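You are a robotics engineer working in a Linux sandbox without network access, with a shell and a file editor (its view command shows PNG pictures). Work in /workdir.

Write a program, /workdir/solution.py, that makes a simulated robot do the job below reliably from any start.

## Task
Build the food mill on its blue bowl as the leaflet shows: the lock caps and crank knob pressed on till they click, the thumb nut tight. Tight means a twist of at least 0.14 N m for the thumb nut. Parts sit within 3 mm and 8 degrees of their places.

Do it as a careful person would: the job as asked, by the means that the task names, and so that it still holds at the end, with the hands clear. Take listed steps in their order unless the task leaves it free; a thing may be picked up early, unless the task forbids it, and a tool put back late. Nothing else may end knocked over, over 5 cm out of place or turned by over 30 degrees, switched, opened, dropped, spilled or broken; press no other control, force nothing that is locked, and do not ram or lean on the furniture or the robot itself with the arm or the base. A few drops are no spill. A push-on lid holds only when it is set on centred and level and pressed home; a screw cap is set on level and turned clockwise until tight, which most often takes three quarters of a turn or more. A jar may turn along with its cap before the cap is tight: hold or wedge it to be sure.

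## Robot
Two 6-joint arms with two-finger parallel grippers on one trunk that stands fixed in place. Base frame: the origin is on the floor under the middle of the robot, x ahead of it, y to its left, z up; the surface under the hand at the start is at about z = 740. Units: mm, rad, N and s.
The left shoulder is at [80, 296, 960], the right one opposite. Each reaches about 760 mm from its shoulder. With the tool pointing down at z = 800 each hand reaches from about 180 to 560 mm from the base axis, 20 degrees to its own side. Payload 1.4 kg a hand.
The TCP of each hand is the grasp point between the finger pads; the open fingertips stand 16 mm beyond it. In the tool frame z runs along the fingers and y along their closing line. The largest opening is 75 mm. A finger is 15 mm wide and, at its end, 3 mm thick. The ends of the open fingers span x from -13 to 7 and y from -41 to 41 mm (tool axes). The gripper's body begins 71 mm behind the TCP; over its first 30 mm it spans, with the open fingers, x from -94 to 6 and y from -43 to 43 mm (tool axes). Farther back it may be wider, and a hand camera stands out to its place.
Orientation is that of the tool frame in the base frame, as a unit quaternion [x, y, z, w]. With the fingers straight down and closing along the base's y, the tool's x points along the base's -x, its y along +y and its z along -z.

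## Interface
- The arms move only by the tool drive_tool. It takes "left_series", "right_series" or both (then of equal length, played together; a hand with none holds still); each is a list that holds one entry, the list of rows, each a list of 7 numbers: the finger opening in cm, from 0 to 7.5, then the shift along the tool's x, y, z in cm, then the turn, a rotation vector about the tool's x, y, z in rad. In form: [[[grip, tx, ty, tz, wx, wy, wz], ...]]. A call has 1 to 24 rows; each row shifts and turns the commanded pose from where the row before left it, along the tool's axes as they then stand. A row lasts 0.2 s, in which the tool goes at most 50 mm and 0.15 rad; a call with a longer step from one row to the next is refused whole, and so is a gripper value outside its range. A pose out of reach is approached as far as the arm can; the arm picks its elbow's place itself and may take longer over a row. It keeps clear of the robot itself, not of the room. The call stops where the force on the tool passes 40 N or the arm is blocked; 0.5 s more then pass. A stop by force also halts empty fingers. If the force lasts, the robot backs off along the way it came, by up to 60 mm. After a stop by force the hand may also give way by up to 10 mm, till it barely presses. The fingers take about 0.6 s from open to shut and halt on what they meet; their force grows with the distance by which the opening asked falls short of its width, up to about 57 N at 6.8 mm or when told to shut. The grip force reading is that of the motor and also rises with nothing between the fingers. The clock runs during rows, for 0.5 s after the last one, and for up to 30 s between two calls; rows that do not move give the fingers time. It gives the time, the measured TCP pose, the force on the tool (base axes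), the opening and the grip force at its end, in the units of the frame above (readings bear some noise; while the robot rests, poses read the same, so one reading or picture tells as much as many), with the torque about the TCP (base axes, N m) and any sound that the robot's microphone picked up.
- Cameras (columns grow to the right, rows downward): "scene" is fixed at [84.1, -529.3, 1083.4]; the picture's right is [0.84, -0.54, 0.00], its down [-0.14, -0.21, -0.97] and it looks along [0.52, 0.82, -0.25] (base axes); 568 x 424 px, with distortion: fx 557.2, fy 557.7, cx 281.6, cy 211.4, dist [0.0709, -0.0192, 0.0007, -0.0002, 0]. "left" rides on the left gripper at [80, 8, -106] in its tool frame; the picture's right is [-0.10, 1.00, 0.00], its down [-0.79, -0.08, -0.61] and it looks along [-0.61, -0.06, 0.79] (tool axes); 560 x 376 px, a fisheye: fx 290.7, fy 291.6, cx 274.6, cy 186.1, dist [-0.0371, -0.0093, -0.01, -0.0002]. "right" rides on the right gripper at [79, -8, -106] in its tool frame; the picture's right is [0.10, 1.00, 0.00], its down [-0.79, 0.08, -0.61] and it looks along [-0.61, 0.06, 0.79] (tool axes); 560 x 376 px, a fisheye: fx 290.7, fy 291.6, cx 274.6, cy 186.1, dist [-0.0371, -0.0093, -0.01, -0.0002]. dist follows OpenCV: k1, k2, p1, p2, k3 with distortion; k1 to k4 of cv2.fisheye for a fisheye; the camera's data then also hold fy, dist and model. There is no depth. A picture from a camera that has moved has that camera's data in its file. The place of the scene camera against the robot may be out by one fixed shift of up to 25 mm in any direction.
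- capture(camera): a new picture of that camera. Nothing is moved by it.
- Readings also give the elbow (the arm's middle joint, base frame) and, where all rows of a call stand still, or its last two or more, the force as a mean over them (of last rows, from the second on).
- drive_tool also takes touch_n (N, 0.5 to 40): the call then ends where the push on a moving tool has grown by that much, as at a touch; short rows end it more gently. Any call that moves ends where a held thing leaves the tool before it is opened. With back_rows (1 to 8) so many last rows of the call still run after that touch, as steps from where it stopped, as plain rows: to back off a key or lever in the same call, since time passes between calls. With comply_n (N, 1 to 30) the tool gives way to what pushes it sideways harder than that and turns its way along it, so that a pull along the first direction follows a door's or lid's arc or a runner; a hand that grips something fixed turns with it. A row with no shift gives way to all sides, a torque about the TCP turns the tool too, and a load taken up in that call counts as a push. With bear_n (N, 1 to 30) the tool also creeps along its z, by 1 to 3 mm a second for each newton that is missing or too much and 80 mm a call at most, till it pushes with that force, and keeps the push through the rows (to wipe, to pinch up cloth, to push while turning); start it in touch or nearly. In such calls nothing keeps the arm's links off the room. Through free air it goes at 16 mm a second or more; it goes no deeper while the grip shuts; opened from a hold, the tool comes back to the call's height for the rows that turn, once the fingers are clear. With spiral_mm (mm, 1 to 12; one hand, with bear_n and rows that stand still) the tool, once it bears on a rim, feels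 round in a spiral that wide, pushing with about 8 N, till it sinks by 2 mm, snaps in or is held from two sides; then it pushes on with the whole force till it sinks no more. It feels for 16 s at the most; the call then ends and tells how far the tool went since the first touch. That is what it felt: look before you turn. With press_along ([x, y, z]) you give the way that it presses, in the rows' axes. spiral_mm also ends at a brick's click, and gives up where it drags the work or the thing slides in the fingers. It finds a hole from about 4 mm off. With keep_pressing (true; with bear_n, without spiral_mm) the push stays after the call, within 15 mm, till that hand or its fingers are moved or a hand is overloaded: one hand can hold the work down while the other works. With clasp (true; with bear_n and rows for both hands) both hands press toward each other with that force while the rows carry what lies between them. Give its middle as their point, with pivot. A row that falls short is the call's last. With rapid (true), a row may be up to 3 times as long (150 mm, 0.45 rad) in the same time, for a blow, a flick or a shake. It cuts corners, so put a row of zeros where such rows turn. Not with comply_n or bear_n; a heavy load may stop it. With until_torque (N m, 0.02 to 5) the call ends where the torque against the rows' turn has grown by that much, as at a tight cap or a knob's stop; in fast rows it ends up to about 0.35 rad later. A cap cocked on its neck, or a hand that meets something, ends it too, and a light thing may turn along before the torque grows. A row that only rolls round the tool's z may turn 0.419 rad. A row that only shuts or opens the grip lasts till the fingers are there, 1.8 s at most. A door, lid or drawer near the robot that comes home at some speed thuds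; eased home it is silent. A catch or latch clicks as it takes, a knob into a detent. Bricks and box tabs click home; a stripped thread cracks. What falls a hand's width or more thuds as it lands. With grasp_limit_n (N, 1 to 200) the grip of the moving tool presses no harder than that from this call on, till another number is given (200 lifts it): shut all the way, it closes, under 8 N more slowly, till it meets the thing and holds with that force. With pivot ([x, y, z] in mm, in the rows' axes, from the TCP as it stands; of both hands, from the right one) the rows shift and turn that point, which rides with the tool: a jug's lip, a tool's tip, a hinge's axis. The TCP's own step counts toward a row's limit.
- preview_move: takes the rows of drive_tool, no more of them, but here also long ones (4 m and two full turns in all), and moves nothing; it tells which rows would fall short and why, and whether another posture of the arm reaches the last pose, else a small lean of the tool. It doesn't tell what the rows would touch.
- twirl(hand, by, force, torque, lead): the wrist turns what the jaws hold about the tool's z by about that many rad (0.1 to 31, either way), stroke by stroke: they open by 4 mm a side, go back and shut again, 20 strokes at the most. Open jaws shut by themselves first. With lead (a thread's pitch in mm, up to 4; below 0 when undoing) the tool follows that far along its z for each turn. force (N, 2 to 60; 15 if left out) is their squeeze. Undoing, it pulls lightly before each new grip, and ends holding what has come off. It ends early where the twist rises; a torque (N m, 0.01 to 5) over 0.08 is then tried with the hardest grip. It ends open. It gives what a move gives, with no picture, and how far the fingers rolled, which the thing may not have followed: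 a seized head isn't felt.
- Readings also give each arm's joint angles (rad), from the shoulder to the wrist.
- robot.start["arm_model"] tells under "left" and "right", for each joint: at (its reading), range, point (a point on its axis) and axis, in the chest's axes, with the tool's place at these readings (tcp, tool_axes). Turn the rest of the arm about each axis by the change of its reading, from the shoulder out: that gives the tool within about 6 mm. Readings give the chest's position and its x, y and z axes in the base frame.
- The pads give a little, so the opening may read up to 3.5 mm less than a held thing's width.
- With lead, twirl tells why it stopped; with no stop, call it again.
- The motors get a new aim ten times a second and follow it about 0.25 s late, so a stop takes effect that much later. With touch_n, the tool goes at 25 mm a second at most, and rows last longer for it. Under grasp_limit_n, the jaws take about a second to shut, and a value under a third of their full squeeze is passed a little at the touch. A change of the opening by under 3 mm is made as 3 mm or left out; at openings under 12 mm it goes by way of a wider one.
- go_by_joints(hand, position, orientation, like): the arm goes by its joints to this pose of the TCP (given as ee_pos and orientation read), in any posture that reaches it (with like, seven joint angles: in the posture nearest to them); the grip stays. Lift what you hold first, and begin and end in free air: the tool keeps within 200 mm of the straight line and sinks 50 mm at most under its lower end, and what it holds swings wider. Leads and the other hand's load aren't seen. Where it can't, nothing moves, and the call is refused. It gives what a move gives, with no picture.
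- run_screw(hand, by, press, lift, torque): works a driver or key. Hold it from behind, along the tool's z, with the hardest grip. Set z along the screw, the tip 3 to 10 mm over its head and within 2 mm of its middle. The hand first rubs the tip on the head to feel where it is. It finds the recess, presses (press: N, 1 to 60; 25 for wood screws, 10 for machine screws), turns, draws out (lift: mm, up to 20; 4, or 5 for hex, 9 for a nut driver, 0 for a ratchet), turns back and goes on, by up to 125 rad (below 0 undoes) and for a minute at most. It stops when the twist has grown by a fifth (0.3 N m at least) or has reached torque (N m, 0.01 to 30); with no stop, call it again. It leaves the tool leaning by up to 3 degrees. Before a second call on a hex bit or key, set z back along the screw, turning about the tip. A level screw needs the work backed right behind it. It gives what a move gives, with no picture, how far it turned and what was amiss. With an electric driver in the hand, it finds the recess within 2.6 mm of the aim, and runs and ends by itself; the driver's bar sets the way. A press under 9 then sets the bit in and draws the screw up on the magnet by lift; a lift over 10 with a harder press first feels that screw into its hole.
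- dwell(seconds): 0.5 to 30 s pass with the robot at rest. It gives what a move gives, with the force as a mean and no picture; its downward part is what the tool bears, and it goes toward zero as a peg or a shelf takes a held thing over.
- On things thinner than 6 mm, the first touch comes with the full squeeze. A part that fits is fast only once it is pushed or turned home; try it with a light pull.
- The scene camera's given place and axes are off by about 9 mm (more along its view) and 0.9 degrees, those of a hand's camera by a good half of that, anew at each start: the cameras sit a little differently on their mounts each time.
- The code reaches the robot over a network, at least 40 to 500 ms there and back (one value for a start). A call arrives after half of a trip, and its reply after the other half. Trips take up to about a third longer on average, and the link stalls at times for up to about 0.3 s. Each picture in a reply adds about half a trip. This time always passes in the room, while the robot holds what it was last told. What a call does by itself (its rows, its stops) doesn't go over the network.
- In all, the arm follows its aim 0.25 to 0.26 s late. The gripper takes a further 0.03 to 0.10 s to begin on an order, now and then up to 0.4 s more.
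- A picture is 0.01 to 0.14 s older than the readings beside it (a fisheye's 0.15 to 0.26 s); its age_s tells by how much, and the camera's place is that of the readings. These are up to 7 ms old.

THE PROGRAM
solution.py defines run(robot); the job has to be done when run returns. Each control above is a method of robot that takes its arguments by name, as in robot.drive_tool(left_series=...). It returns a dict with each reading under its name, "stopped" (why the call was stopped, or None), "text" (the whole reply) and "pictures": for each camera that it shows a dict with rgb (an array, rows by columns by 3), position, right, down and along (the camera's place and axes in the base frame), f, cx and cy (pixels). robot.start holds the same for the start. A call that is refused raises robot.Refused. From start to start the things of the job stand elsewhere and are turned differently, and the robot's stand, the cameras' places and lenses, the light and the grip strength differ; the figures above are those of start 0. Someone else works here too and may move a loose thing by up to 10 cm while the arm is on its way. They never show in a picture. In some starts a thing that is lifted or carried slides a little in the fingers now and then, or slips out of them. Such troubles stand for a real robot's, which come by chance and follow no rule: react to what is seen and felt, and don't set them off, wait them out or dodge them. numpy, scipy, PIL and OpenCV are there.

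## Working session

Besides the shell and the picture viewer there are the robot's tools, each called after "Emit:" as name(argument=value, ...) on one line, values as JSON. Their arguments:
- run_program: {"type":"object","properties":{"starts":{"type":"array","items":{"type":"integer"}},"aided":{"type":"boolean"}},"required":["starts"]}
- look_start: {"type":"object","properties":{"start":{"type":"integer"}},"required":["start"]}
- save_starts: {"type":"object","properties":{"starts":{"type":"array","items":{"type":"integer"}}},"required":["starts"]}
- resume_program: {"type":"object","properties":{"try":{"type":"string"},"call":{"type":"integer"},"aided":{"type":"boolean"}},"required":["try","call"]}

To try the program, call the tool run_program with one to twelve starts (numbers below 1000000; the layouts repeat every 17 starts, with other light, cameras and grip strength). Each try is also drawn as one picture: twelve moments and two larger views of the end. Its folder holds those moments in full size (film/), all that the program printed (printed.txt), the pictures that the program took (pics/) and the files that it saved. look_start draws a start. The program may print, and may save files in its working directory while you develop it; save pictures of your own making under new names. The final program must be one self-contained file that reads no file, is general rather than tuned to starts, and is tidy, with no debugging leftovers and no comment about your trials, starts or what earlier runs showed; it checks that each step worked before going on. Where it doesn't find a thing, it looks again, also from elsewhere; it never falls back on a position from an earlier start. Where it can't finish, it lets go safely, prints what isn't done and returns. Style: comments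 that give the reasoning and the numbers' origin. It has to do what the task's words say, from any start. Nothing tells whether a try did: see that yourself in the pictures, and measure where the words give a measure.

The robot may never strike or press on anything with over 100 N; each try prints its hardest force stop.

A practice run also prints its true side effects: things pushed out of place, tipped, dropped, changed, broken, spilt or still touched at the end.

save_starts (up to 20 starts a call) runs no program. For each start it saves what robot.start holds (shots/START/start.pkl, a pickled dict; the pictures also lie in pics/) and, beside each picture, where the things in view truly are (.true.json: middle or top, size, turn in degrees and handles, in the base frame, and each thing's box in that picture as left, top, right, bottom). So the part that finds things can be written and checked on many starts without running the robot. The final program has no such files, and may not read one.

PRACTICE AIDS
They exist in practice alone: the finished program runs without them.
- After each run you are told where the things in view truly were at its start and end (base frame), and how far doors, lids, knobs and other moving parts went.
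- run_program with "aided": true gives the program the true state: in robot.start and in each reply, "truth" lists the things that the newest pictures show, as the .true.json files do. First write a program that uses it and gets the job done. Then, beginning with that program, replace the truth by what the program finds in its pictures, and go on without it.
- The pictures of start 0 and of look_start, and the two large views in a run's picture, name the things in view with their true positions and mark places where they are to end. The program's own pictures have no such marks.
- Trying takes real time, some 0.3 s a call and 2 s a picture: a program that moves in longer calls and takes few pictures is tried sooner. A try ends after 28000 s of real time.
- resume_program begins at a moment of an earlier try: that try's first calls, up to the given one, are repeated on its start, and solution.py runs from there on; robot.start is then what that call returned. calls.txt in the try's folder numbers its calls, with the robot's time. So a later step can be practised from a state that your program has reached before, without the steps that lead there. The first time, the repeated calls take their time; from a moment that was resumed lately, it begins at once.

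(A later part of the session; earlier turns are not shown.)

View /workdir/v/a.png

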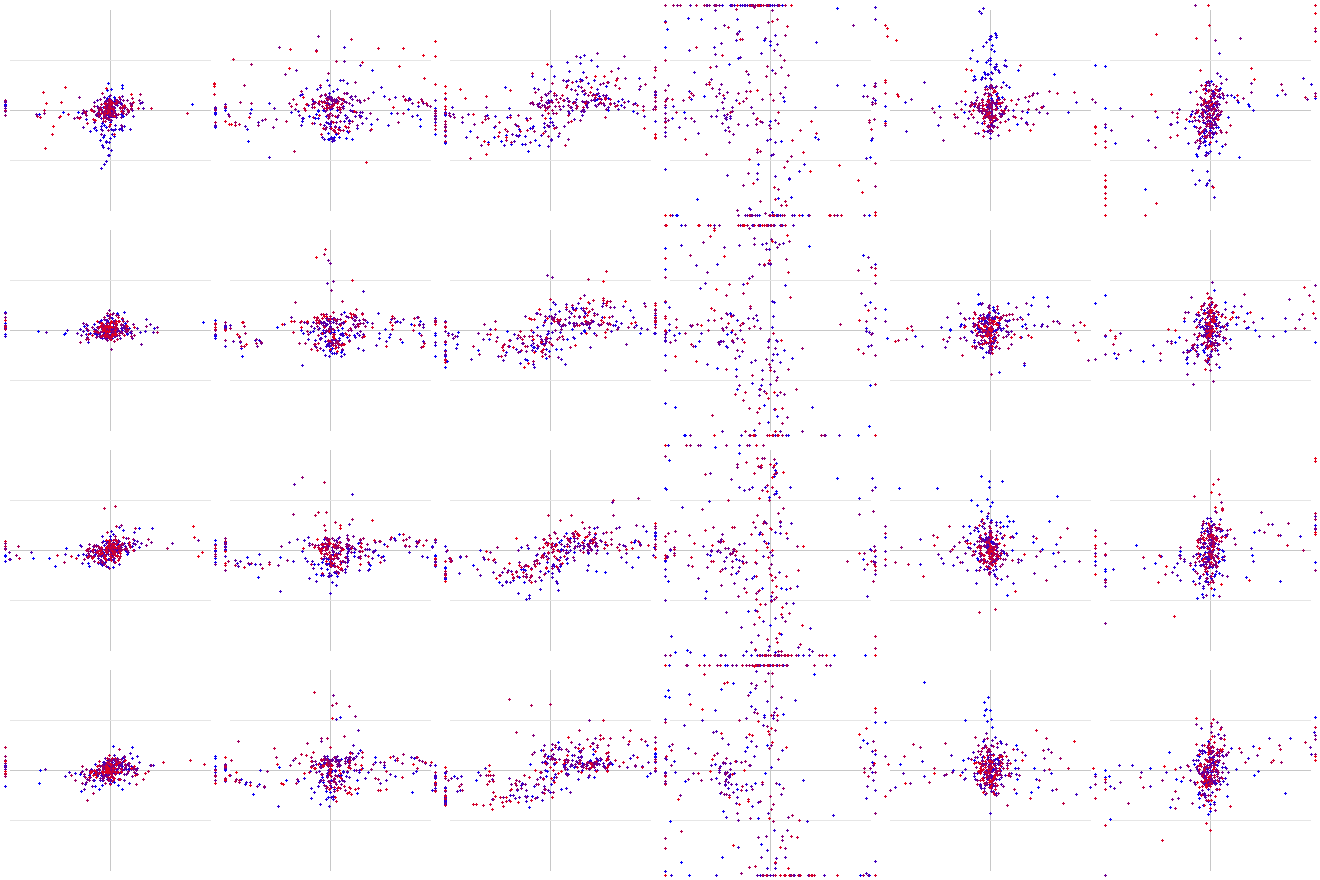

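```bash
cd /workdir && ls && wc -l src/* dev/* && cat mk.sh
```

```text
ba.pkl
bak
ck.py
col.pkl
crop.py
dev
dumpfits.py
fing.pkl
fric.pkl
lag.py
lg.py
lib.py
mk.sh
mock.py
ov.py
pics
rows.pkl
rp.py
runs
shapefit.py
shots
show.sh
solution.py
src
start0
t1.py
t10.py
t11.py
t12.py
t13.py
t14.py
t15.py
t16.py
t17.py
t18.py
t19.py
t2.py
t20.py
t21.py
t22.py
t23.py
t24.py
t25.py
t26.py
t27.py
t28.py
t29.py
t3.py
t30.py
t31.py
t32.py
t33.py
t34.py
t35.py
t36.py
t37.py
t38.py
t39.py
t4.py
t40.py
t41.py
t42.py
t43.py
t44.py
t45.py
t46.py
t47.py
t48.py
t49.py
t5.py
t50.py
t51.py
t52.py
t53.py
t54.py
t55.py
t56.py
t57.py
t6.py
t7.py
t8.py
t9.py
tab.py
tr.py
v
   127 src/a_math.py
   172 src/b_solids.py
   123 src/c_parts.py
   188 src/d_sight.py
   101 src/e_kin.py
   207 src/f_belief.py
   195 src/g_hand.py
   247 src/h_cell.py
   331 src/i_find.py
   290 src/j_carry.py
   258 src/k_build.py
   122 src/l_screw.py
    56 dev/base.py
    31 dev/base2.py
    80 dev/cal0.py
   124 dev/debug.py
    98 dev/debug2.py
    16 dev/e1.py
    34 dev/e2.py
    27 dev/e3.py
    25 dev/e4.py
    23 dev/e5.py
     8 dev/full.py
   108 dev/geo.py
    29 dev/kin.py
    28 dev/shapes_p.py
    28 dev/x1.py
    32 dev/x10.py
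    35 dev/x11.py
    44 dev/x12.py
    10 dev/x13.py
    17 dev/x14.py
    17 dev/x15.py
    35 dev/x16.py
    37 dev/x17.py
    15 dev/x18.py
    30 dev/x2.py
    24 dev/x3.py
    31 dev/x4.py
    20 dev/x5.py
    26 dev/x6.py
    32 dev/x7.py
    22 dev/x8.py
    13 dev/x9.py
  3516 total
#!/bin/bash
# development build: library + debug helpers + an experiment
cat /workdir/src/*.py /workdir/dev/debug.py /workdir/dev/debug2.py /workdir/dev/$1.py > /workdir/solution.py && python -c "import ast;ast.parse(open('/workdir/solution.py').read())"
```

```bash
cd /workdir && cat src/a_math.py src/b_solids.py src/c_parts.py
```

```text
import itertools
import math

import cv2
import numpy as np
from scipy import ndimage
from scipy.linalg import block_diag
from scipy.spatial import ConvexHull

# ----------------------------------------------------------------------------------------------
# Frames. Lengths are mm and angles rad; a pose is a 4x4 matrix; a twist is (shift, turn).
# ----------------------------------------------------------------------------------------------

DEG = math.pi / 180
TABLE = 740.0                       # given height of the table; it also fixes the estimate's z
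UP = np.array([0.0, 0.0, 1.0])
EYE3 = np.eye(3)
FREE = math.inf


def rot(turn):
    return cv2.Rodrigues(np.asarray(turn, float).reshape(3, 1))[0]


def turn_of(R):
    """Rotation vector of a rotation matrix."""
    w = np.array([R[2, 1] - R[1, 2], R[0, 2] - R[2, 0], R[1, 0] - R[0, 1]]) / 2
    sine, cosine = math.sqrt(w @ w), (R[0, 0] + R[1, 1] + R[2, 2] - 1) / 2
    if cosine < -0.9:
        return cv2.Rodrigues(np.ascontiguousarray(R))[0].ravel()
    return w * (math.atan2(sine, cosine) / sine) if sine > 1e-12 else w


def rot_x(a):
    return rot((a, 0, 0))


def rot_y(a):
    return rot((0, a, 0))


def rot_z(a):
    return rot((0, 0, a))


def quaternion_matrix(q):
    v, w = np.asarray(q[:3], float), q[3]
    return rot(unit(v) * 2 * math.atan2(norm(v), w))


def norm(v):
    return np.linalg.norm(v, axis=-1)


def unit(v):
    v = np.asarray(v, float)
    return v / np.maximum(norm(v), 1e-12)[..., None]


def cross(a, b):
    return np.array([a[1] * b[2] - a[2] * b[1], a[2] * b[0] - a[0] * b[2], a[0] * b[1] - a[1] * b[0]])


def skew(v):
    return np.array([[0, -v[2], v[1]], [v[2], 0, -v[0]], [-v[1], v[0], 0]])


def wrap(a, period=2 * math.pi):
    return (a + period / 2) % period - period / 2


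def frame(R=EYE3, p=(0, 0, 0)):
    T = np.eye(4)
    T[:3, :3], T[:3, 3] = R, p
    return T


def shift(x=0.0, y=0.0, z=0.0):
    return frame(EYE3, (x, y, z))


def turning(point, a):
    """A turn about the vertical through a point."""
    return frame(rot_z(a), point - rot_z(a) @ point)


def inv(T):
    return frame(T[:3, :3].T, -T[:3, :3].T @ T[:3, 3])


def apply(T, X):
    return np.asarray(X, float) @ T[:3, :3].T + T[:3, 3]


def pose_of(twist):
    return frame(rot(twist[3:]), twist[:3])


def twist_of(T):
    return np.concatenate([T[:3, 3], turn_of(T[:3, :3])])


def adjoint(T):
    """Carries a twist given in frame T into T's parent frame."""
    A = np.zeros((6, 6))
    A[:3, :3] = A[3:, 3:] = T[:3, :3]
    A[:3, 3:] = skew(T[:3, 3]) @ T[:3, :3]
    return A


def yaw_of(T):
    return math.atan2(T[1, 0], T[0, 0])


def tilt_of(T):
    return math.acos(min(1.0, max(-1.0, T[2, 2])))


def angle_between(a, b):
    return math.acos(min(1.0, max(-1.0, float(unit(a) @ unit(b)))))


def spreads(mm, degrees):
    """Standard deviations of a twist from one value or three for each of its halves."""
    return np.concatenate([np.ones(3) * mm, np.ones(3) * degrees * DEG])


# ----------------------------------------------------------------------------------------------
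# Solids. Each can list the edges that an eye may see, tell which rays it blocks, and give the
# distance of points from it. So one model serves both for seeing and for keeping clear.
# ----------------------------------------------------------------------------------------------

def sample_line(a, b, gap):
    """Evenly spaced points on a segment, with their tangents."""
    a, b = np.asarray(a, float), np.asarray(b, float)
    n = max(1, int(round(norm(b - a) / gap)))
    return a + ((np.arange(n) + 0.5) / n)[:, None] * (b - a), np.tile(unit(b - a), (n, 1))


def sample_circle(x, y, z, r, gap):
    n = int(np.clip(2 * math.pi * r / gap, 12, 96))
    a = (np.arange(n) + 0.5) * 2 * math.pi / n
    return (np.column_stack([x + r * np.cos(a), y + r * np.sin(a), np.full(n, z)]),
            np.column_stack([-np.sin(a), np.cos(a), np.zeros(n)]))


class Lathe:
    """A closed (radius, height) profile turned about a vertical axis."""

    def __init__(self, profile, at=(0, 0), soft=()):
        self.corners = np.array(profile, float)
        self.at = np.array([at[0], at[1], 0.0])
        self.soft = soft            # corners that show no edge
        a, b = self.corners, np.roll(self.corners, -1, 0)
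        off_axis = a[:, 0] + b[:, 0] > 0
        self.a, self.b = a[off_axis], b[off_axis]

    def hull_points(self):
        return np.vstack([sample_circle(*self.at[:2], z, r, 1e3)[0] for r, z in self.corners])

    def edges(self, eye, gap):
        found = [sample_circle(*self.at[:2], z, r, gap) for i, (r, z) in enumerate(self.corners)
                 if r > 0 and i not in self.soft]
        e = eye - self.at
        bearing, away = math.atan2(e[1], e[0]), max(math.hypot(e[0], e[1]), 1e-6)
        for (r0, z0), (r1, z1) in zip(self.a, self.b):
            if z1 - z0 < 1.5:
                continue
            # An outer wall's outline runs where the line of sight grazes its cone.
            cosine = (r0 + (e[2] - z0) * (r1 - r0) / (z1 - z0)) / away
            if abs(cosine) < 1:
                for a in (bearing + math.acos(cosine), bearing - math.acos(cosine)):
                    ray = np.array([math.cos(a), math.sin(a), 0])
                    found.append(sample_line(self.at + r0 * ray + z0 * UP, self.at + r1 * ray + z1 * UP, gap))
        return found

    def blocks(self, origin, direction, length):
        ox, oy, oz = (origin - self.at).T[:, :, None]
        dx, dy, dz = direction.T[:, :, None]
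        (r0, z0), (r1, z1) = self.a.T, self.b.T
        flat, far = z0 == z1, length[:, None]
        near = 0.4                  # so that a point isn't hidden by its own surface
        with np.errstate(all='ignore'):
            t = (z0[flat] - oz) / dz
            r = np.hypot(ox + t * dx, oy + t * dy)
            hit = ((t > near) & (t < far) & ((r - r0[flat]) * (r - r1[flat]) < 0)).any(1)
            r0, z0, r1, z1 = r0[~flat], z0[~flat], r1[~flat], z1[~flat]
            slope = (r1 - r0) / (z1 - z0)
            m, n = r0 + slope * (oz - z0), slope * dz
            a, b, c = dx * dx + dy * dy - n * n, ox * dx + oy * dy - m * n, ox * ox + oy * oy - m * m
            # A ray that only grazes (chord under 0.8 mm) belongs to the outline.
            root = np.sqrt(np.where(b * b - a * c > (near * a) ** 2, b * b - a * c, np.nan))
            for t in ((root - b) / a, (-root - b) / a):
                z = oz + t * dz
                hit |= ((t > near) & (t < far) & ((z - z0) * (z - z1) < 0)).any(1)
        return hit

    def distance(self, X):
        X = X - self.at
        p = np.column_stack([np.hypot(X[:, 0], X[:, 1]), X[:, 2]])[:, None]
        side, to = self.b - self.a, p - self.a
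        t = np.clip((to * side).sum(2) / (side * side).sum(1), 0, 1)
        d = norm(to - t[..., None] * side).min(1)
        with np.errstate(all='ignore'):
            level = to[..., 1] / side[:, 1]
            crossings = (((self.a[:, 1] > p[..., 1]) != (self.b[:, 1] > p[..., 1]))
                         & (level * side[:, 0] > to[..., 0])).sum(1)
        return np.where(crossings % 2 == 1, -d, d)


class Hull:
    """The convex hull of some points; its visible edges are given as segments and circles."""

    def __init__(self, points, lines=(), circles=(), grow=0.0):
        self.points, self.lines, self.circles = np.array(points, float), lines, circles
        planes = ConvexHull(self.points).equations
        planes = planes[np.unique(planes.round(5), axis=0, return_index=True)[1]]
        self.normals, self.offsets = planes[:, :3], grow - planes[:, 3]

    def hull_points(self):
        return self.points

    def edges(self, eye, gap):
        return ([sample_line(a, b, gap) for a, b in self.lines]
                + [sample_circle(*circle, gap) for circle in self.circles])

    def blocks(self, origin, direction, length):
        rate = direction @ self.normals.T
        rate[np.abs(rate) < 1e-9] = 1e-9
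        t = (self.offsets + 1e-6 - origin @ self.normals.T) / rate
        enters = np.maximum(np.where(rate < 0, t, -np.inf).max(1), 0)
        return np.minimum(np.where(rate > 0, t, np.inf).min(1), length) > enters + 0.4

    def distance(self, X):
        """Exact in front of a face, too small (so on the safe side) off a corner."""
        return (X @ self.normals.T - self.offsets).max(1)


def prism(outline, z0, z1, holes=(), seams=()):
    """A convex outline drawn up from z0 to z1. Seams are sides that merge into another solid."""
    lines = []
    for i, a in enumerate(outline):
        b = outline[(i + 1) % len(outline)]
        if i not in seams:
            lines += [((*a, z0), (*b, z0)), ((*a, z1), (*b, z1))]
            if (i - 1) % len(outline) not in seams:
                lines.append(((*a, z0), (*a, z1)))
    return Hull([(*a, z) for a in outline for z in (z0, z1)], lines, [(x, 0, z1, r) for x, r in holes])


def bar(x0, x1, half, z0, z1, holes=(), seams=()):
    """A box along x; its sides 1 and 3 are the ends at x1 and x0."""
    return prism([(x0, -half), (x1, -half), (x1, half), (x0, half)], z0, z1, holes, seams)


def rod(r, z0, z1, at=(0, 0), soft=()):
    return Lathe([(0, z0), (r, z0), (r, z1), (0, z1)], at, soft)


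def tube(bore, r, z0, z1):
    return Lathe([(bore, z0), (r, z0), (r, z1), (bore, z1)])


class Shape:
    """A union of solids."""

    def __init__(self, *solids):
        self.solids = solids
        self.points = np.vstack([s.hull_points() for s in solids])
        self.cloud = np.vstack([self.points] + [X for s in solids for X, _ in s.edges(UP, 20.0)])
        low, high = self.points.min(0), self.points.max(0)
        self.middle, self.height = (low + high) / 2, high[2]
        self.radius = norm(self.points - self.middle).max()
        self.spread = norm(self.points[:, :2] - self.middle[:2]).max()

    def edges(self, eye, gap):
        found = [e for s in self.solids for e in s.edges(eye, gap)]
        return np.vstack([e[0] for e in found]), np.vstack([e[1] for e in found])

    def hides(self, X, eye):
        """Which of the points X the shape hides from the eye (all in the shape's frame)."""
        length = norm(eye - X)
        direction = (eye - X) / length[:, None]
        along = np.clip(((self.middle - X) * direction).sum(1), 0, length)
        near = np.flatnonzero(norm(X + along[:, None] * direction - self.middle) < self.radius + 2)
        hidden = np.zeros(len(X), bool)
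        for solid in self.solids:
            if len(near):
                hit = solid.blocks(X[near], direction[near], length[near])
                hidden[near[hit]] = True
                near = near[~hit]
        return hidden

    def clearance(self, X, enough):
        """Least distance of the points X from the shape, up to 'enough'."""
        X = X[norm(X - self.middle) < self.radius + enough]
        return min([enough] + [s.distance(X).min() for s in self.solids]) if len(X) else enough


# ----------------------------------------------------------------------------------------------
# Models of the parts and of the gripper, measured from close pictures. A part's origin is the
# middle of its foot as it stands in the finished mill, with z up along its bore.
# ----------------------------------------------------------------------------------------------

POST_X, PIN_X = 73.0, 48.0          # the hopper's posts and the crank's pin, from the mill's axis


def ear(side):
    """One of the hopper's two ears, with its post."""
    outline = [(side * 62, -13), (side * 85, -13), (side * 85, 13), (side * 62, 13)]
    return prism(outline, 64.3, 70, seams=(3,)), rod(4, 70, 92.2, (side * POST_X, 0), soft=(1,))


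def blade(start, pieces=5):
    """One of the rotor's two blades, as flat pieces: it curls up by 16 mm over 143 degrees."""
    def corner(i, r, under=0):
        a = start + (143 * i / pieces - 2) * DEG
        return r * math.cos(a), r * math.sin(a), 0.2 + 16.2 * (i / pieces) ** 2.3 - under

    return [Hull([corner(k, r, under) for k in (i, i + 1) for r in (9, 36.5) for under in (0, 0.2)],
                 [(corner(i, 36.5), corner(i + 1, 36.5))]
                 + [(corner(k, 11), corner(k, 36.5)) for k in (i, i + 1) if k in (0, pieces)])
            for i in range(pieces)]


SHAPES = {
    'bowl': Shape(Lathe([(0, 0), (48, 0), (62.8, 33.3), (62.8, 62), (57.6, 62), (57.6, 33.7), (45, 9), (0, 9)])),
    'hopper': Shape(Lathe([(32, 0), (42, 0), (42, 18), (53.5, 18), (53.5, 11), (56, 11), (56, 18), (64, 18), (64, 21),
                           (43.5, 21), (62.5, 69.1), (59, 69.1), (38.7, 12), (38.7, 3), (32, 3)], soft=(2, 3, 4, 6, 9)),
                    *ear(1), *ear(-1)),
    'disc': Shape(Lathe([(0, 0), (38, 0), (38, 2.4), (5.9, 2.4), (5.9, 28.5), (0, 28.5)], soft=(3,))),
    'rotor': Shape(Lathe([(0, 0), (10.5, 0), (10.5, 34), (5.5, 34), (5.5, 78), (4.5, 78), (4.5, 87.5), (2.9, 87.5),
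                          (2.9, 99), (0, 99)], soft=(1, 3, 5, 7)), *blade(0), *blade(math.pi)),
    'spring': Shape(Lathe([(6, 0), (7.6, 0), (7.6, 19.8), (6, 19.8)], soft=(0, 3))),
    'collar': Shape(tube(6.5, 10.9, 0, 10)),
    'bridge': Shape(bar(-84.3, 84.3, 11, 0, 10.1, holes=[(0, 6.2), (POST_X, 4.5), (-POST_X, 4.5)])),
    'cap': Shape(rod(8.25, 0, 16.4)),
    'crank': Shape(tube(4.8, 10.9, 0, 10), bar(9, PIN_X - 5, 6.9, 0, 6.2, seams=(1, 3)),
                   rod(8.9, 0, 6.3, (PIN_X, 0)), rod(4, 6.3, 26, (PIN_X, 0), soft=(1,))),
    'nut': Shape(Lathe([(0, 0), (7.4, 0), (7.4, 13.3), (13.4, 13.3), (13.4, 21.6), (0, 21.6)])),
    'knob': Shape(Lathe([(5.2, 0), (11, 0), (11, 31.3), (0, 31.3), (0, 21), (5.2, 21)], soft=(5,))),
}


def lies(pose):
    return abs(pose[2, 2]) < 0.7


def standing(name):
    """Pose of an upright part with its middle over the origin."""
    return shift(*-SHAPES[name].middle[:2])


def lying(name):
    """Pose of a round part on its side, foot toward -x, with its middle over the origin."""
    return frame(rot_y(math.pi / 2), (-SHAPES[name].height / 2, 0, SHAPES[name].spread))


# A finger in the tool's frame, from its inner face outward. Sections: (z, back x, thickness).
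FINGER_FRONT = 6.5
FINGER_SECTIONS = [(16, -5.7, 2.65), (-10.3, -30, 7.1), (-40, -62, 19.3), (-56, -94, 26)]


def finger_shape(side):
    corners = [[(x, side * y, z) for x in (FINGER_FRONT, back) for y in (0, thick)]
               for z, back, thick in FINGER_SECTIONS]
    # Grown by 1 mm, so that no edge is looked for right beside the finger's own.
    return Shape(*(Hull(a + b, grow=1.0) for a, b in zip(corners, corners[1:])))


def finger_cloud(side):
    """Points along a finger's four long edges, 3 mm apart near its tip."""
    z = -np.concatenate([np.arange(-16, 10, 3), np.arange(10, 57, 5.75)])
    depth, back, thick = np.array(FINGER_SECTIONS).T
    back, thick = np.interp(-z, -depth, back), np.interp(-z, -depth, thick)
    return np.vstack([np.column_stack([back + (FINGER_FRONT - back) * k, side * y, z])
                      for k in (0, 0.5, 1) for y in (0 * z, thick)])


FINGERS = {side: finger_shape(side) for side in (1, -1)}
FINGER_CLOUDS = {side: finger_cloud(side) for side in (1, -1)}
PALM = Shape(Hull(list(itertools.product((-94, 7), (-50, 50), (-56, -100))), grow=1.0))
PALM_CLOUD = np.array([(x, y, -58) for x in np.linspace(-94, 7, 9) for y in np.linspace(-45, 45, 9)])
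# Balls (centres, radius) about the camera with its rod, and about the motor and the wrist.
HAND_BALLS = [(np.array([(80, -10, -106), (80, 10, -106), (90, 0, -120), (45, 0, -115)]), 24.0),
              (np.array([(-43, 0, -105), (-43, 0, -140), (-43, 0, -175)]), 45.0)]
BODY = Shape(Hull(list(itertools.product((6, 114), (-34, 34), (-82, -144)))),
             Hull(list(itertools.product((-90, 4), (-46, 46), (-100, -220)))))


def gripper_shapes(T, opening):
    return [(FINGERS[s], T @ shift(y=s * opening / 2)) for s in (1, -1)] + [(PALM, T)]


def gripper_cloud(opening):
    return np.vstack([FINGER_CLOUDS[s] + (0, s * opening / 2, 0) for s in (1, -1)] + [PALM_CLOUD])


class FingerOutline:
    """The open fingers' outline as their own camera sees it: the outer edge, the tip, and the
    inner face's back edge."""

    middle, radius = np.array([0.0, 0.0, -10.0]), 45.0

    def __init__(self, opening):
        self.half = opening / 2

    def edges(self, eye, gap):
        outer = [(FINGER_FRONT, 2.95, 14), (FINGER_FRONT, 7.1, -10.3), (FINGER_FRONT, 22.2, -47)]
        inner = [(-8.6, 0, 13), (-13.4, 0, 8), (-19.7, 0, 0), (-25.8, 0, -10), (-32.2, 0, -20)]
        tip = [(FINGER_FRONT, 0.8, 16), (FINGER_FRONT, 2.0, 16)]
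        found = []
        for line, step in ((outer, 2.0), (inner, 2.0), (tip, 0.4)):
            for side in (1, -1):
                X = (np.array(line) + (0, self.half, 0)) * (1, side, 1)
                found += [sample_line(a, b, step) for a, b in zip(X, X[1:])]
        return np.vstack([e[0] for e in found]), np.vstack([e[1] for e in found])

    def hides(self, X, eye):
        return np.zeros(len(X), bool)
```

```bash
cd /workdir && cat src/d_sight.py src/e_kin.py src/f_belief.py
```

```text
# ----------------------------------------------------------------------------------------------
# Seeing. A thing's pose is measured by laying its model's edges over those of a picture.
# ----------------------------------------------------------------------------------------------

class View:
    """One picture of a hand's fisheye, with the states that both arms had when it was taken."""

    BINS = 8                        # edge directions told apart in the coarse search

    def __init__(self, picture, hand, states):
        self.hand, self.states = hand, states
        self.rgb = picture['rgb']
        self.focal = np.array([picture['f'], picture['fy']])
        self.centre = np.array([picture['cx'], picture['cy']])
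        self.k = np.array(picture['dist'])
        self.size = np.array(self.rgb.shape[1::-1])
        # The lens blurs light, not grey values: edges lie unbiased only in the squared picture.
        self.light = cv2.GaussianBlur((self.rgb.astype(np.float32) / 255) ** 2, (0, 0), 0.6)
        steps = norm(np.diff(self.light[20:200:3, 120:440], axis=1))
        self.grain = float(np.median(steps / (self.light[20:200:3, 121:440].mean(2) + 0.02)))
        self.strength = self.tints = None

    def pixel(self, x):
        """Pixels of points in the camera's frame (OpenCV's fisheye model)."""
        r = np.maximum(np.hypot(x[..., 0], x[..., 1]), 1e-9)
        angle = np.arctan2(r, x[..., 2])
        return x[..., :2] * (angle * self.stretch(angle) / r)[..., None] * self.focal + self.centre

    def stretch(self, angle):
        t, k = np.minimum(angle, 1.25) ** 2, self.k
        return 1 + t * (k[0] + t * (k[1] + t * (k[2] + t * k[3])))

    def ray(self, uv):
        m = (np.asarray(uv, float) - self.centre) / self.focal
        r = angle = np.maximum(norm(m), 1e-9)
        for _ in range(8):
            angle = r / self.stretch(angle)
        return np.concatenate([m * (np.sin(angle) / r)[..., None], np.cos(angle)[..., None]], -1)

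    def inside(self, uv):
        """Within the frame and short of the fisheye's dark rim."""
        return ((uv > 4) & (uv < self.size - 5)).all(-1) & (norm(uv - self.centre) < 268)

    def sample(self, image, uv):
        """Interpolated values at an array (rows, columns, 2) of pixels."""
        return cv2.remap(image, uv.astype(np.float32), None, cv2.INTER_LINEAR, borderMode=cv2.BORDER_REPLICATE)

    def linearise(self, T, X):
        """Pixels of a thing's points X, and their change with a twist in the thing's frame."""
        x = apply(T, X)
        uv = self.pixel(x)
        slide = np.stack([self.pixel(x + 0.01 * T[:3, i]) - uv for i in range(3)], -1) / 0.01
        return uv, np.concatenate([slide, np.cross(X[:, None], slide)], -1)

    def edge_score(self, uv, normals):
        """Mean edge strength (0 to 1) across the normals, for many placings uv of some points."""
        if self.strength is None:
            smooth = cv2.GaussianBlur(np.log(self.light + 0.02), (0, 0), 1.0)
            gx, gy = cv2.Sobel(smooth, -1, 1, 0, scale=1 / 8), cv2.Sobel(smooth, -1, 0, 1, scale=1 / 8)
            xx, xy, yy = (gx * gx).sum(2), (gx * gy).sum(2), (gy * gy).sum(2)
            a = np.arange(self.BINS) * math.pi / self.BINS
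            g = np.sqrt(np.maximum([c * c * xx + 2 * c * s * xy + s * s * yy
                                    for c, s in zip(np.cos(a).tolist(), np.sin(a).tolist())], 0))
            g = np.maximum(g - np.roll(g, self.BINS // 2, 0) - 0.3 * self.grain, 0)
            self.strength = g / (g + 0.12)
        bins = np.round(np.arctan2(normals[:, 1], normals[:, 0]) * self.BINS / math.pi).astype(int) % self.BINS
        uv = np.clip(uv + 0.5, 0, self.size - 1).astype(int)
        return self.strength[bins, uv[..., 1], uv[..., 0]].mean(-1)

    def nearest_edges(self, uv, normals, reach):
        """For each point, how far along its normal the likeliest edge lies, and its weight."""
        steps = np.arange(-reach - 1, reach + 1.01, 0.5)
        across = uv[:, None] + steps[None, :, None] * normals[:, None]
        along = (normals[:, ::-1] * (1.1, -1.1))[:, None]
        profile = sum(self.sample(self.light, across + k * along) for k in (-1, 0, 1)) / 3
        slope, level = norm(profile[:, 2:] - profile[:, :-2]), profile[:, 1:-1].mean(2) + 0.02
        peak = (slope[:, 1:-1] >= slope[:, :-2]) & (slope[:, 1:-1] > slope[:, 2:])
        merit = peak * np.sqrt(slope / level)[:, 1:-1] * np.exp(-0.5 * (steps[2:-2] / (0.6 * reach)) ** 2)
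        i, j = np.arange(len(uv)), merit.argmax(1) + 1
        a, b, c = slope[i, j - 1], slope[i, j], slope[i, j + 1]
        offset = steps[1:-1][j] + 0.25 * (a - c) / np.minimum(a - 2 * b + c, -1e-9)
        weight = np.clip((b / level[i, j] - 1.3 * self.grain - 0.01) / (0.08 + self.grain), 0, 1)
        weight *= merit.max(1) > 0
        return np.where(weight > 0, offset, 0), weight


class Fit:
    """A shape laid over a picture. 'pose' is in the camera's frame; 'screens' lists the shapes
    that may hide it, with their poses in that frame."""

    def __init__(self, view, shape, pose, screens):
        self.view, self.shape, self.pose, self.screens = view, shape, pose, screens
        self.match = self.seen = 0.0
        self.information, self.pull = np.zeros((6, 6)), np.zeros(6)
        self.trace()

    def trace(self):
        """Lists the edge points that the camera should see, about 3 pixels apart."""
        view, T = self.view, self.pose
        eye = inv(T)[:3, 3]
        self.scale = norm(eye - self.shape.middle) / view.focal[0]          # mm a pixel
        X, tangents = self.shape.edges(eye, max(3 * self.scale, self.shape.radius / 22))
        own = np.flatnonzero(~self.shape.hides(X, eye))
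        keep = own[view.inside(view.pixel(apply(T, X[own])))]
        for shape, pose in self.screens:
            into = inv(pose)
            keep = keep[~shape.hides(apply(into @ T, X[keep]), into[:3, 3])]
        self.X, self.tangents, self.seen = X[keep], tangents[keep], len(keep) / max(len(own), 1)

    def project(self):
        uv, J = self.view.linearise(self.pose, self.X)
        along = unit(np.einsum('nij,nj->ni', J[..., :3], self.tangents))
        return uv, along[:, ::-1] * (1, -1), J

    def search(self, spread):
        """Moves to the best overlap within three deviations: first over a grid of shifts in
        the picture, then over random draws of all the other freedoms."""
        uv, normals, J = (a[::len(self.X) // 120 + 1] for a in self.project())
        to_pixels = J.mean(0)
        wander = to_pixels @ spread @ to_pixels.T + 0.01 * np.eye(2)
        gain = spread @ to_pixels.T @ np.linalg.inv(wander)
        far = np.minimum(3.2 * np.sqrt(np.diag(wander)), 90)
        stride = max(1.2, math.sqrt(far.prod()) / 40)
        grid = np.stack(np.meshgrid(*(np.arange(-(f // stride), f // stride + 1) * stride for f in far)), -1)
        twists = grid.reshape(-1, 2) @ gain.T
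        values, vectors = np.linalg.eigh(spread - gain @ wander @ gain.T + gain @ gain.T)
        root = vectors * np.sqrt(np.maximum(values, 0))
        firmness = np.linalg.inv(spread)
        rng = np.random.default_rng(0)
        for shrink in (1.2, 0.6, 0.3, 0.0):
            placed = uv + (twists @ J.reshape(-1, 6).T).reshape(len(twists), -1, 2)
            score = self.view.edge_score(placed, normals) - 0.006 * (twists @ firmness * twists).sum(1)
            best = twists[np.argsort(-score)[:6]]
            twists = np.vstack([best, np.repeat(best, 80, 0) + shrink * rng.normal(size=(80 * len(best), 6)) @ root.T])
        self.pose = self.pose @ pose_of(best[0])
        self.trace()

    def refine(self, spread):
        """Fits the pose to the edges, given its covariance beforehand. 'match' becomes the
        share of the model's edge points that lie on an edge of the picture."""
        if len(self.X) < 10:
            return self
        start, firmness = self.pose, np.linalg.inv(spread)
        _, normals, J = self.project()
        J = np.einsum('ni,nij->nj', normals, J)
        unsure = math.sqrt((J @ spread * J).sum(1).mean())
        if unsure > 1.3:
            self.search(spread)
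        for reach in (3.5, 2.5, 2.0, 2.0) if unsure > 0.7 else (2.5, 2.0):
            if len(self.X) < 10:
                return self
            uv, normals, J = self.project()
            J = np.einsum('ni,nij->nj', normals, J)
            offset, weight = self.view.nearest_edges(uv, normals, reach)
            # Two edges side by side blur into one, which lies between them.
            apart = uv[:, None] - uv
            sideways = np.abs((apart * normals[:, None]).sum(2))
            twins = ((norm(apart) < 4) & (sideways > 0.9) & (sideways < 2.8)
                     & (np.abs(normals @ normals.T) > 0.9)).any(1)
            before, step = twist_of(inv(start) @ self.pose), np.zeros(6)
            for _ in range(4):
                miss = J @ step - offset
                w = weight * np.where(twins, 0.3, 1) / (1 + (miss / (reach / 4)) ** 2) / 0.45 ** 2
                self.information = J.T @ (J * w[:, None])
                step = np.linalg.solve(self.information + firmness, J.T @ (w * offset) - firmness @ before)
            miss = J @ step - offset
            self.pose, self.pull = self.pose @ pose_of(step), J.T @ (w * miss)
            self.match = float((np.minimum(2 * weight, 1) * (np.abs(miss) < np.where(twins, 1.4, 0.9))).mean())
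            if reach > 2:
                self.trace()
        return self

    def evidence(self):
        """The pose, and the curvature and slope of the fit's cost there."""
        blunt = np.linalg.inv(np.eye(6) + self.information @ self.floor())
        return self.pose, blunt @ self.information, blunt @ self.pull

    def floor(self):
        """Covariance of what no number of points averages out (blur, shading, the model's own
        errors): 0.15 pixel sideways, and 0.2 pixel on the thing's size and turn."""
        sight = self.shape.middle - inv(self.pose)[:3, 3]
        share = 0.2 * self.scale / self.shape.radius
        F = np.diag([(0.15 * self.scale) ** 2] * 3 + [(1.5 * share) ** 2] * 3)
        F[:3, :3] += share ** 2 * np.outer(sight, sight)
        A = adjoint(shift(*self.shape.middle))
        return A @ F @ A.T


# ----------------------------------------------------------------------------------------------
# The arm's kinematics, and a model of how its true pose differs from its readings.
# ----------------------------------------------------------------------------------------------

JOINTS = [0, 1, 3, 4, 5, 6]         # the third of the seven readings belongs to no joint


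class Chain:
    """One arm. Its errors are 6 joint offsets, 4 bendings under weight, 3 link lengths and the
    shift (3) and tilt (2) of its foot. Their spreads are set to cover the 2 to 6 degrees and
    few millimetres that the robot's description gives."""

    SPREAD = np.array([0.9 * DEG] + [2.2 * DEG] * 5 + [0.15 * DEG, 0.2 * DEG, 0.5 * DEG, 1.0 * DEG]
                      + [1.5] * 3 + [20.0] * 3 + [0.5 * DEG, 0.8 * DEG])
    MASS = [1.3, 1.0, 0.4, 0.4, 0.7]        # rough kg of the links; only their ratio matters

    def __init__(self, model, chest):
        self.zero = np.array(model['at'])[JOINTS]
        self.limits = np.array(model['range'])[JOINTS]
        self.points = np.array(model['point'])[JOINTS] + chest
        self.axes = unit(np.array(model['axis'])[JOINTS])
        u, _, vt = np.linalg.svd(np.array(model['tool_axes']).T)
        self.tool = frame(u @ vt, np.array(model['tcp']) + chest)
        self.foot = self.points[0]

    def forward(self, q):
        """The tool's pose, and a point on each joint's axis with the axis."""
        R, t = EYE3, np.zeros(3)
        points, axes = np.empty((6, 3)), np.empty((6, 3))
        for i in range(6):
            points[i], axes[i] = R @ self.points[i] + t, R @ self.axes[i]
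            R = R @ rot(self.axes[i] * (q[i] - self.zero[i]))
            t = points[i] - R @ self.points[i]
        return frame(R, t) @ self.tool, points, axes

    def pose(self, q):
        return self.forward(q)[0]

    def wrist(self, q):
        """Balls (centres in the tool's frame, radius) about the wrist's two motors, which don't
        roll with the tool. The second one stands out sideways."""
        T, points, axes = self.forward(q)
        drum = points[4] + 22 * axes[4] * np.sign(axes[4] @ (points[4] - points[5]))
        return [(apply(inv(T), [drum]), 37.0), (apply(inv(T), [points[3]]), 48.0)]

    def solve(self, T, q):
        """Joint angles near q that give the pose T, or None if it is out of reach."""
        q = np.array(q, float)
        lever = 200.0               # weighs a turn against a shift
        for _ in range(30):
            now, points, axes = self.forward(q)
            miss = np.concatenate([T[:3, 3] - now[:3, 3], lever * turn_of(T[:3, :3] @ now[:3, :3].T)])
            if miss @ miss < 1e-4:
                return q
            J = np.vstack([cross(axes.T, (now[:3, 3] - points).T), lever * axes.T])
            step = np.linalg.solve(J.T @ J + 4 * np.eye(6), J.T @ miss)
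            q += step * min(1.0, 0.5 / np.abs(step).max())
        return None

    def guess(self, T):
        """A posture with the elbow up that points at T, for 'solve' to start from."""
        heading = math.atan2(T[1, 3] - self.foot[1], T[0, 3] - self.foot[0])
        local = rot_z(-heading) @ T[:3, :3]
        pitch = math.atan2(local[0, 2], -local[2, 2])
        roll = yaw_of(rot_y(pitch) @ local @ np.diag([-1.0, 1.0, -1.0]))
        return np.array([-heading, 0.8, 1.2, float(np.clip(1.1 - pitch, -1.2, 1.4)), math.pi / 2, roll])

    def room(self, q):
        """Least distance of the joints from their limits."""
        return -1.0 if q is None else np.minimum(q - self.limits[:, 0], self.limits[:, 1] - q).min()

    def correction(self, q, errors):
        """The motion that takes the tool as read to the tool as it is, and how that varies
        with the errors (as twists in the base frame)."""
        read, points, axes = self.forward(q)
        weights = [(points[1] + points[2]) / 2, (points[2] + points[3]) / 2, points[4], points[5],
                   apply(read, (-40, 0, -100))]
        load = np.array([sum(axes[i] @ cross(weights[k] - points[i], -9.81e-3 * self.MASS[k] * UP)
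                             for k in range(i - 1, 5)) for i in range(1, 5)])
        bent = q + errors[:6]
        bent[1:5] += errors[6:10] * load
        true, points, axes = self.forward(bent)
        links = unit(points[2:5] - points[1:4])
        true[:3, 3] += errors[10:13] @ links
        foot = shift(*(self.foot + errors[13:16])) @ frame(rot((*errors[16:], 0))) @ shift(*-self.foot)
        J = np.zeros((6, 18))
        J[:3, :6], J[3:, :6] = cross(points.T, axes.T), axes.T
        J[:, 6:10] = J[:, 1:5] * load
        J[:3, 10:13] = links.T
        J[:, 13:] = adjoint(shift(*self.foot))[:, :5]
        return foot @ true @ inv(read), J

    def prior(self):
        """Covariance of the errors. The fingertips are off by millimetres though the angles are
        off by degrees, so the errors cancel, to about 4 mm, in the middle of the arm's range."""
        T = frame(aimed(0, 0), (500, self.foot[1], 900))
        J = self.correction(self.solve(T, self.guess(T)), np.zeros(18))[1]
        G = (adjoint(shift(*-T[:3, 3])) @ J)[:3]
        return np.linalg.inv(np.diag(self.SPREAD ** -2) + G.T @ G / 4.0 ** 2)


# ----------------------------------------------------------------------------------------------
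# The estimate: one Kalman filter over the arms' errors, the cameras' mounts and every part's
# pose. Each picture of a part thus also calibrates the arm that took it.
# ----------------------------------------------------------------------------------------------

class Belief:
    def __init__(self):
        self.nodes, self.P = [], np.zeros((0, 0))

    def add(self, node, covariance):
        """Gives the node its slots in the state."""
        node.slots = len(self.P) + np.arange(len(covariance))
        self.P = block_diag(self.P, covariance)
        self.nodes.append(node)

    def snapshot(self):
        return self.P.copy(), [dict(vars(node)) for node in self.nodes]

    def restore(self, snapshot):
        self.P = snapshot[0].copy()
        for node, fields in zip(self.nodes, snapshot[1]):
            vars(node).update(fields)

    def between(self, a, b, states=None):
        """Pose of b in a's frame (None is the base frame), and how a twist of it in its own
        frame varies with the state."""
        Ta, Ja = (np.eye(4), 0) if a is None else a.locate(len(self.P), states)
        Tb, Jb = b.locate(len(self.P), states)
        return inv(Ta) @ Tb, adjoint(inv(Tb)) @ (Jb - Ja)

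    def spread(self, a, b, states=None):
        G = self.between(a, b, states)[1]
        return G @ self.P @ G.T

    def update(self, a, b, pose, information, pull=np.zeros(6), states=None):
        """Takes in that b lies at 'pose' in a's frame: an iterated Kalman step on the cost
        e'He/2 + pull'e of the twist e from that pose."""
        moved = np.zeros(len(self.P))
        for _ in range(4):
            now, G = self.between(a, b, states)
            PG = self.P @ G.T
            gain = PG @ np.linalg.inv(np.eye(6) + information @ G @ PG)
            step = -gain @ (information @ (twist_of(inv(pose) @ now) - G @ moved) + pull) - moved
            moved += step
            for node in self.nodes:
                node.nudge(step[node.slots])
            if norm(G @ step * (1, 1, 1, 100, 100, 100)) < 1:
                break
        self.P -= gain @ information @ PG.T
        self.P = (self.P + self.P.T) / 2

    def start_over(self, prior, pictures):
        """Weighs many measurements together, which is truer than one by one where the estimate
        moves far on the way. 'prior' gives the deviations from what was thought before them, and
        its covariance; 'pictures' lists (hand, states, [(node, pose, information, pull)])."""
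        for _ in range(4):
            deviation, P = prior()
            H = np.linalg.inv(P)
            g = H @ deviation
            for hand, states, measured in pictures:
                own, slack = np.zeros_like(H), hand.slots[18:]
                own[slack, slack], slope = hand.SLACK ** -2, np.zeros_like(g)
                for node, pose, information, pull in measured:
                    now, G = self.between(hand.camera, node, states)
                    own += G.T @ information @ G
                    slope += G.T @ (information @ twist_of(inv(pose) @ now) + pull)
                # Each picture has a slack of its own.
                share = own[:, slack] @ np.linalg.inv(own[np.ix_(slack, slack)])
                H, g = H + own - share @ own[slack], g + slope - share @ slope[slack]
            self.P = np.linalg.inv((H + H.T) / 2)
            for node in self.nodes:
                node.nudge(-self.P[node.slots] @ g)

    def assume(self, a, b, pose, spread, about=np.eye(4)):
        """Takes in what contact implies. The spread is given in the frame 'about' (within b's);
        an endless one leaves that freedom open."""
        A = adjoint(inv(about)) / np.asarray(spread, float)[:, None]
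        self.update(a, b, pose, A.T @ A)

    def loosen(self, thing, spread, about=None):
        """Admits that a thing may have moved; 'about' is the frame (in the base) of the spread."""
        A = np.eye(6) if about is None else adjoint(inv(thing.pose) @ about)
        self.P[np.ix_(thing.slots, thing.slots)] += A @ np.diag(np.square(spread)) @ A.T

    def put(self, thing, parent, pose, spread):
        """Starts a thing's estimate afresh, at a pose in the base frame."""
        thing.parent, thing.known = parent, True
        thing.local = pose if parent is None else inv(parent.pose) @ pose
        self.P[thing.slots] = self.P[:, thing.slots] = 0
        self.P[thing.slots, thing.slots] = np.square(spread)

    def spin(self, thing, angle):
        """Turns a thing about its own z, with all that it carries."""
        R = frame(rot_z(angle))
        thing.local = thing.local @ R
        self.P[thing.slots] = adjoint(inv(R)) @ self.P[thing.slots]
        self.P[:, thing.slots] = self.P[:, thing.slots] @ adjoint(inv(R)).T

    def attach(self, thing, parent):
        """From now on the thing moves with the parent (a hand, a part, or None)."""
        thing.local, G = self.between(parent, thing)
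        thing.parent = parent
        self.P[thing.slots] = G @ self.P
        self.P[:, thing.slots] = self.P @ G.T


class Thing:
    """A rigid thing whose pose is kept in the frame of what carries it."""

    def __init__(self, belief, name, shape, spread=np.ones(6), parent=None, local=None):
        self.name, self.shape, self.parent, self.known = name, shape, parent, local is not None
        self.local = np.eye(4) if local is None else local
        self.last_rest = None       # where it was taken from the table
        belief.add(self, np.diag(np.square(spread)))

    def nudge(self, twist):
        self.local = self.local @ pose_of(twist)

    def locate(self, n, states):
        T, J = (np.eye(4), np.zeros((6, n))) if self.parent is None else self.parent.locate(n, states)
        T = T @ self.local
        J[:, self.slots] = adjoint(T)
        return T, J

    def pose_at(self, states):
        return self.local if self.parent is None else self.parent.pose_at(states) @ self.local

    @property
    def pose(self):
        return self.pose_at(None)

    @property
    def middle(self):
        return apply(self.pose, self.shape.middle)


class Tool:
    """A gripper's true frame: its reading, corrected by the arm's 18 errors and by a slack. That
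    is a small twist for what those errors don't explain, and the play in the two joints that no
    weight preloads. It fades as the arm moves on."""

    LOOSE = [0, 4]
    PLAY = np.array([0.175, 0.11]) * DEG        # to either side; measured by rocking them before a camera
    SLACK = np.concatenate([spreads(0.4, 0.08), 0.7 * PLAY])

    def __init__(self, belief, chain):
        self.belief, self.chain = belief, chain
        self.errors, self.slack_at = np.zeros(26), np.zeros(6)
        self.state, self.cache = None, (None, None)
        self.prior = block_diag(chain.prior(), np.diag(self.SLACK ** 2))
        belief.add(self, self.prior)

    def nudge(self, step):
        self.errors, self.cache = self.errors + step, (None, None)

    def carry_slack(self, q):
        """Brings the slack to these readings. A link stands still until its motor has crossed the play."""
        step, play = q - self.slack_at, self.errors[24:]
        standing = play - step[self.LOOSE]
        play = np.clip(standing, np.minimum(play, -self.PLAY), np.maximum(play, self.PLAY))
        fade = math.exp(-norm(step) / 0.4)
        keep = fade * np.concatenate([np.ones(6), np.exp(-np.abs(standing - play) / self.PLAY)])
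        slots, P = self.slots[18:], self.belief.P
        P[slots] *= keep[:, None]
        P[:, slots] *= keep
        P[slots, slots] += (1 - keep ** 2) * self.SLACK ** 2
        self.nudge(np.concatenate([self.errors[:18], fade * self.errors[18:24], fade * play]) - self.errors)
        self.slack_at = q

    def correction(self, q):
        errors = self.errors[:18].copy()
        errors[self.LOOSE] += self.errors[24:]
        return self.chain.correction(q, errors)

    def corrected(self, states):
        state = self.state if states is None else states[self]
        if self.cache[0] is not state:
            fix, J = self.correction(state.q)
            T = fix @ state.read @ pose_of(self.errors[18:24])
            self.cache = state, (T, np.hstack([J, adjoint(T), J[:, self.LOOSE]]))
        return self.cache[1]

    def locate(self, n, states):
        J = np.zeros((6, n))
        T, J[:, self.slots] = self.corrected(states)
        return T, J

    def pose_at(self, states):
        return self.corrected(states)[0]

    @property
    def pose(self):
        return self.pose_at(None)

    def pose_for(self, q):
        """The true pose at these joint readings."""
        return self.correction(q)[0] @ self.chain.pose(q) @ pose_of(self.errors[18:24])

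    def joints_for(self, T, near=None):
        """The joint readings at which the tool truly has the pose T, or None."""
        q = self.chain.solve(T, self.chain.guess(T) if near is None else near)
        for _ in range(3):
            if q is not None:
                q = self.chain.solve(inv(self.correction(q)[0]) @ T @ inv(pose_of(self.errors[18:24])), q)
        return q
```

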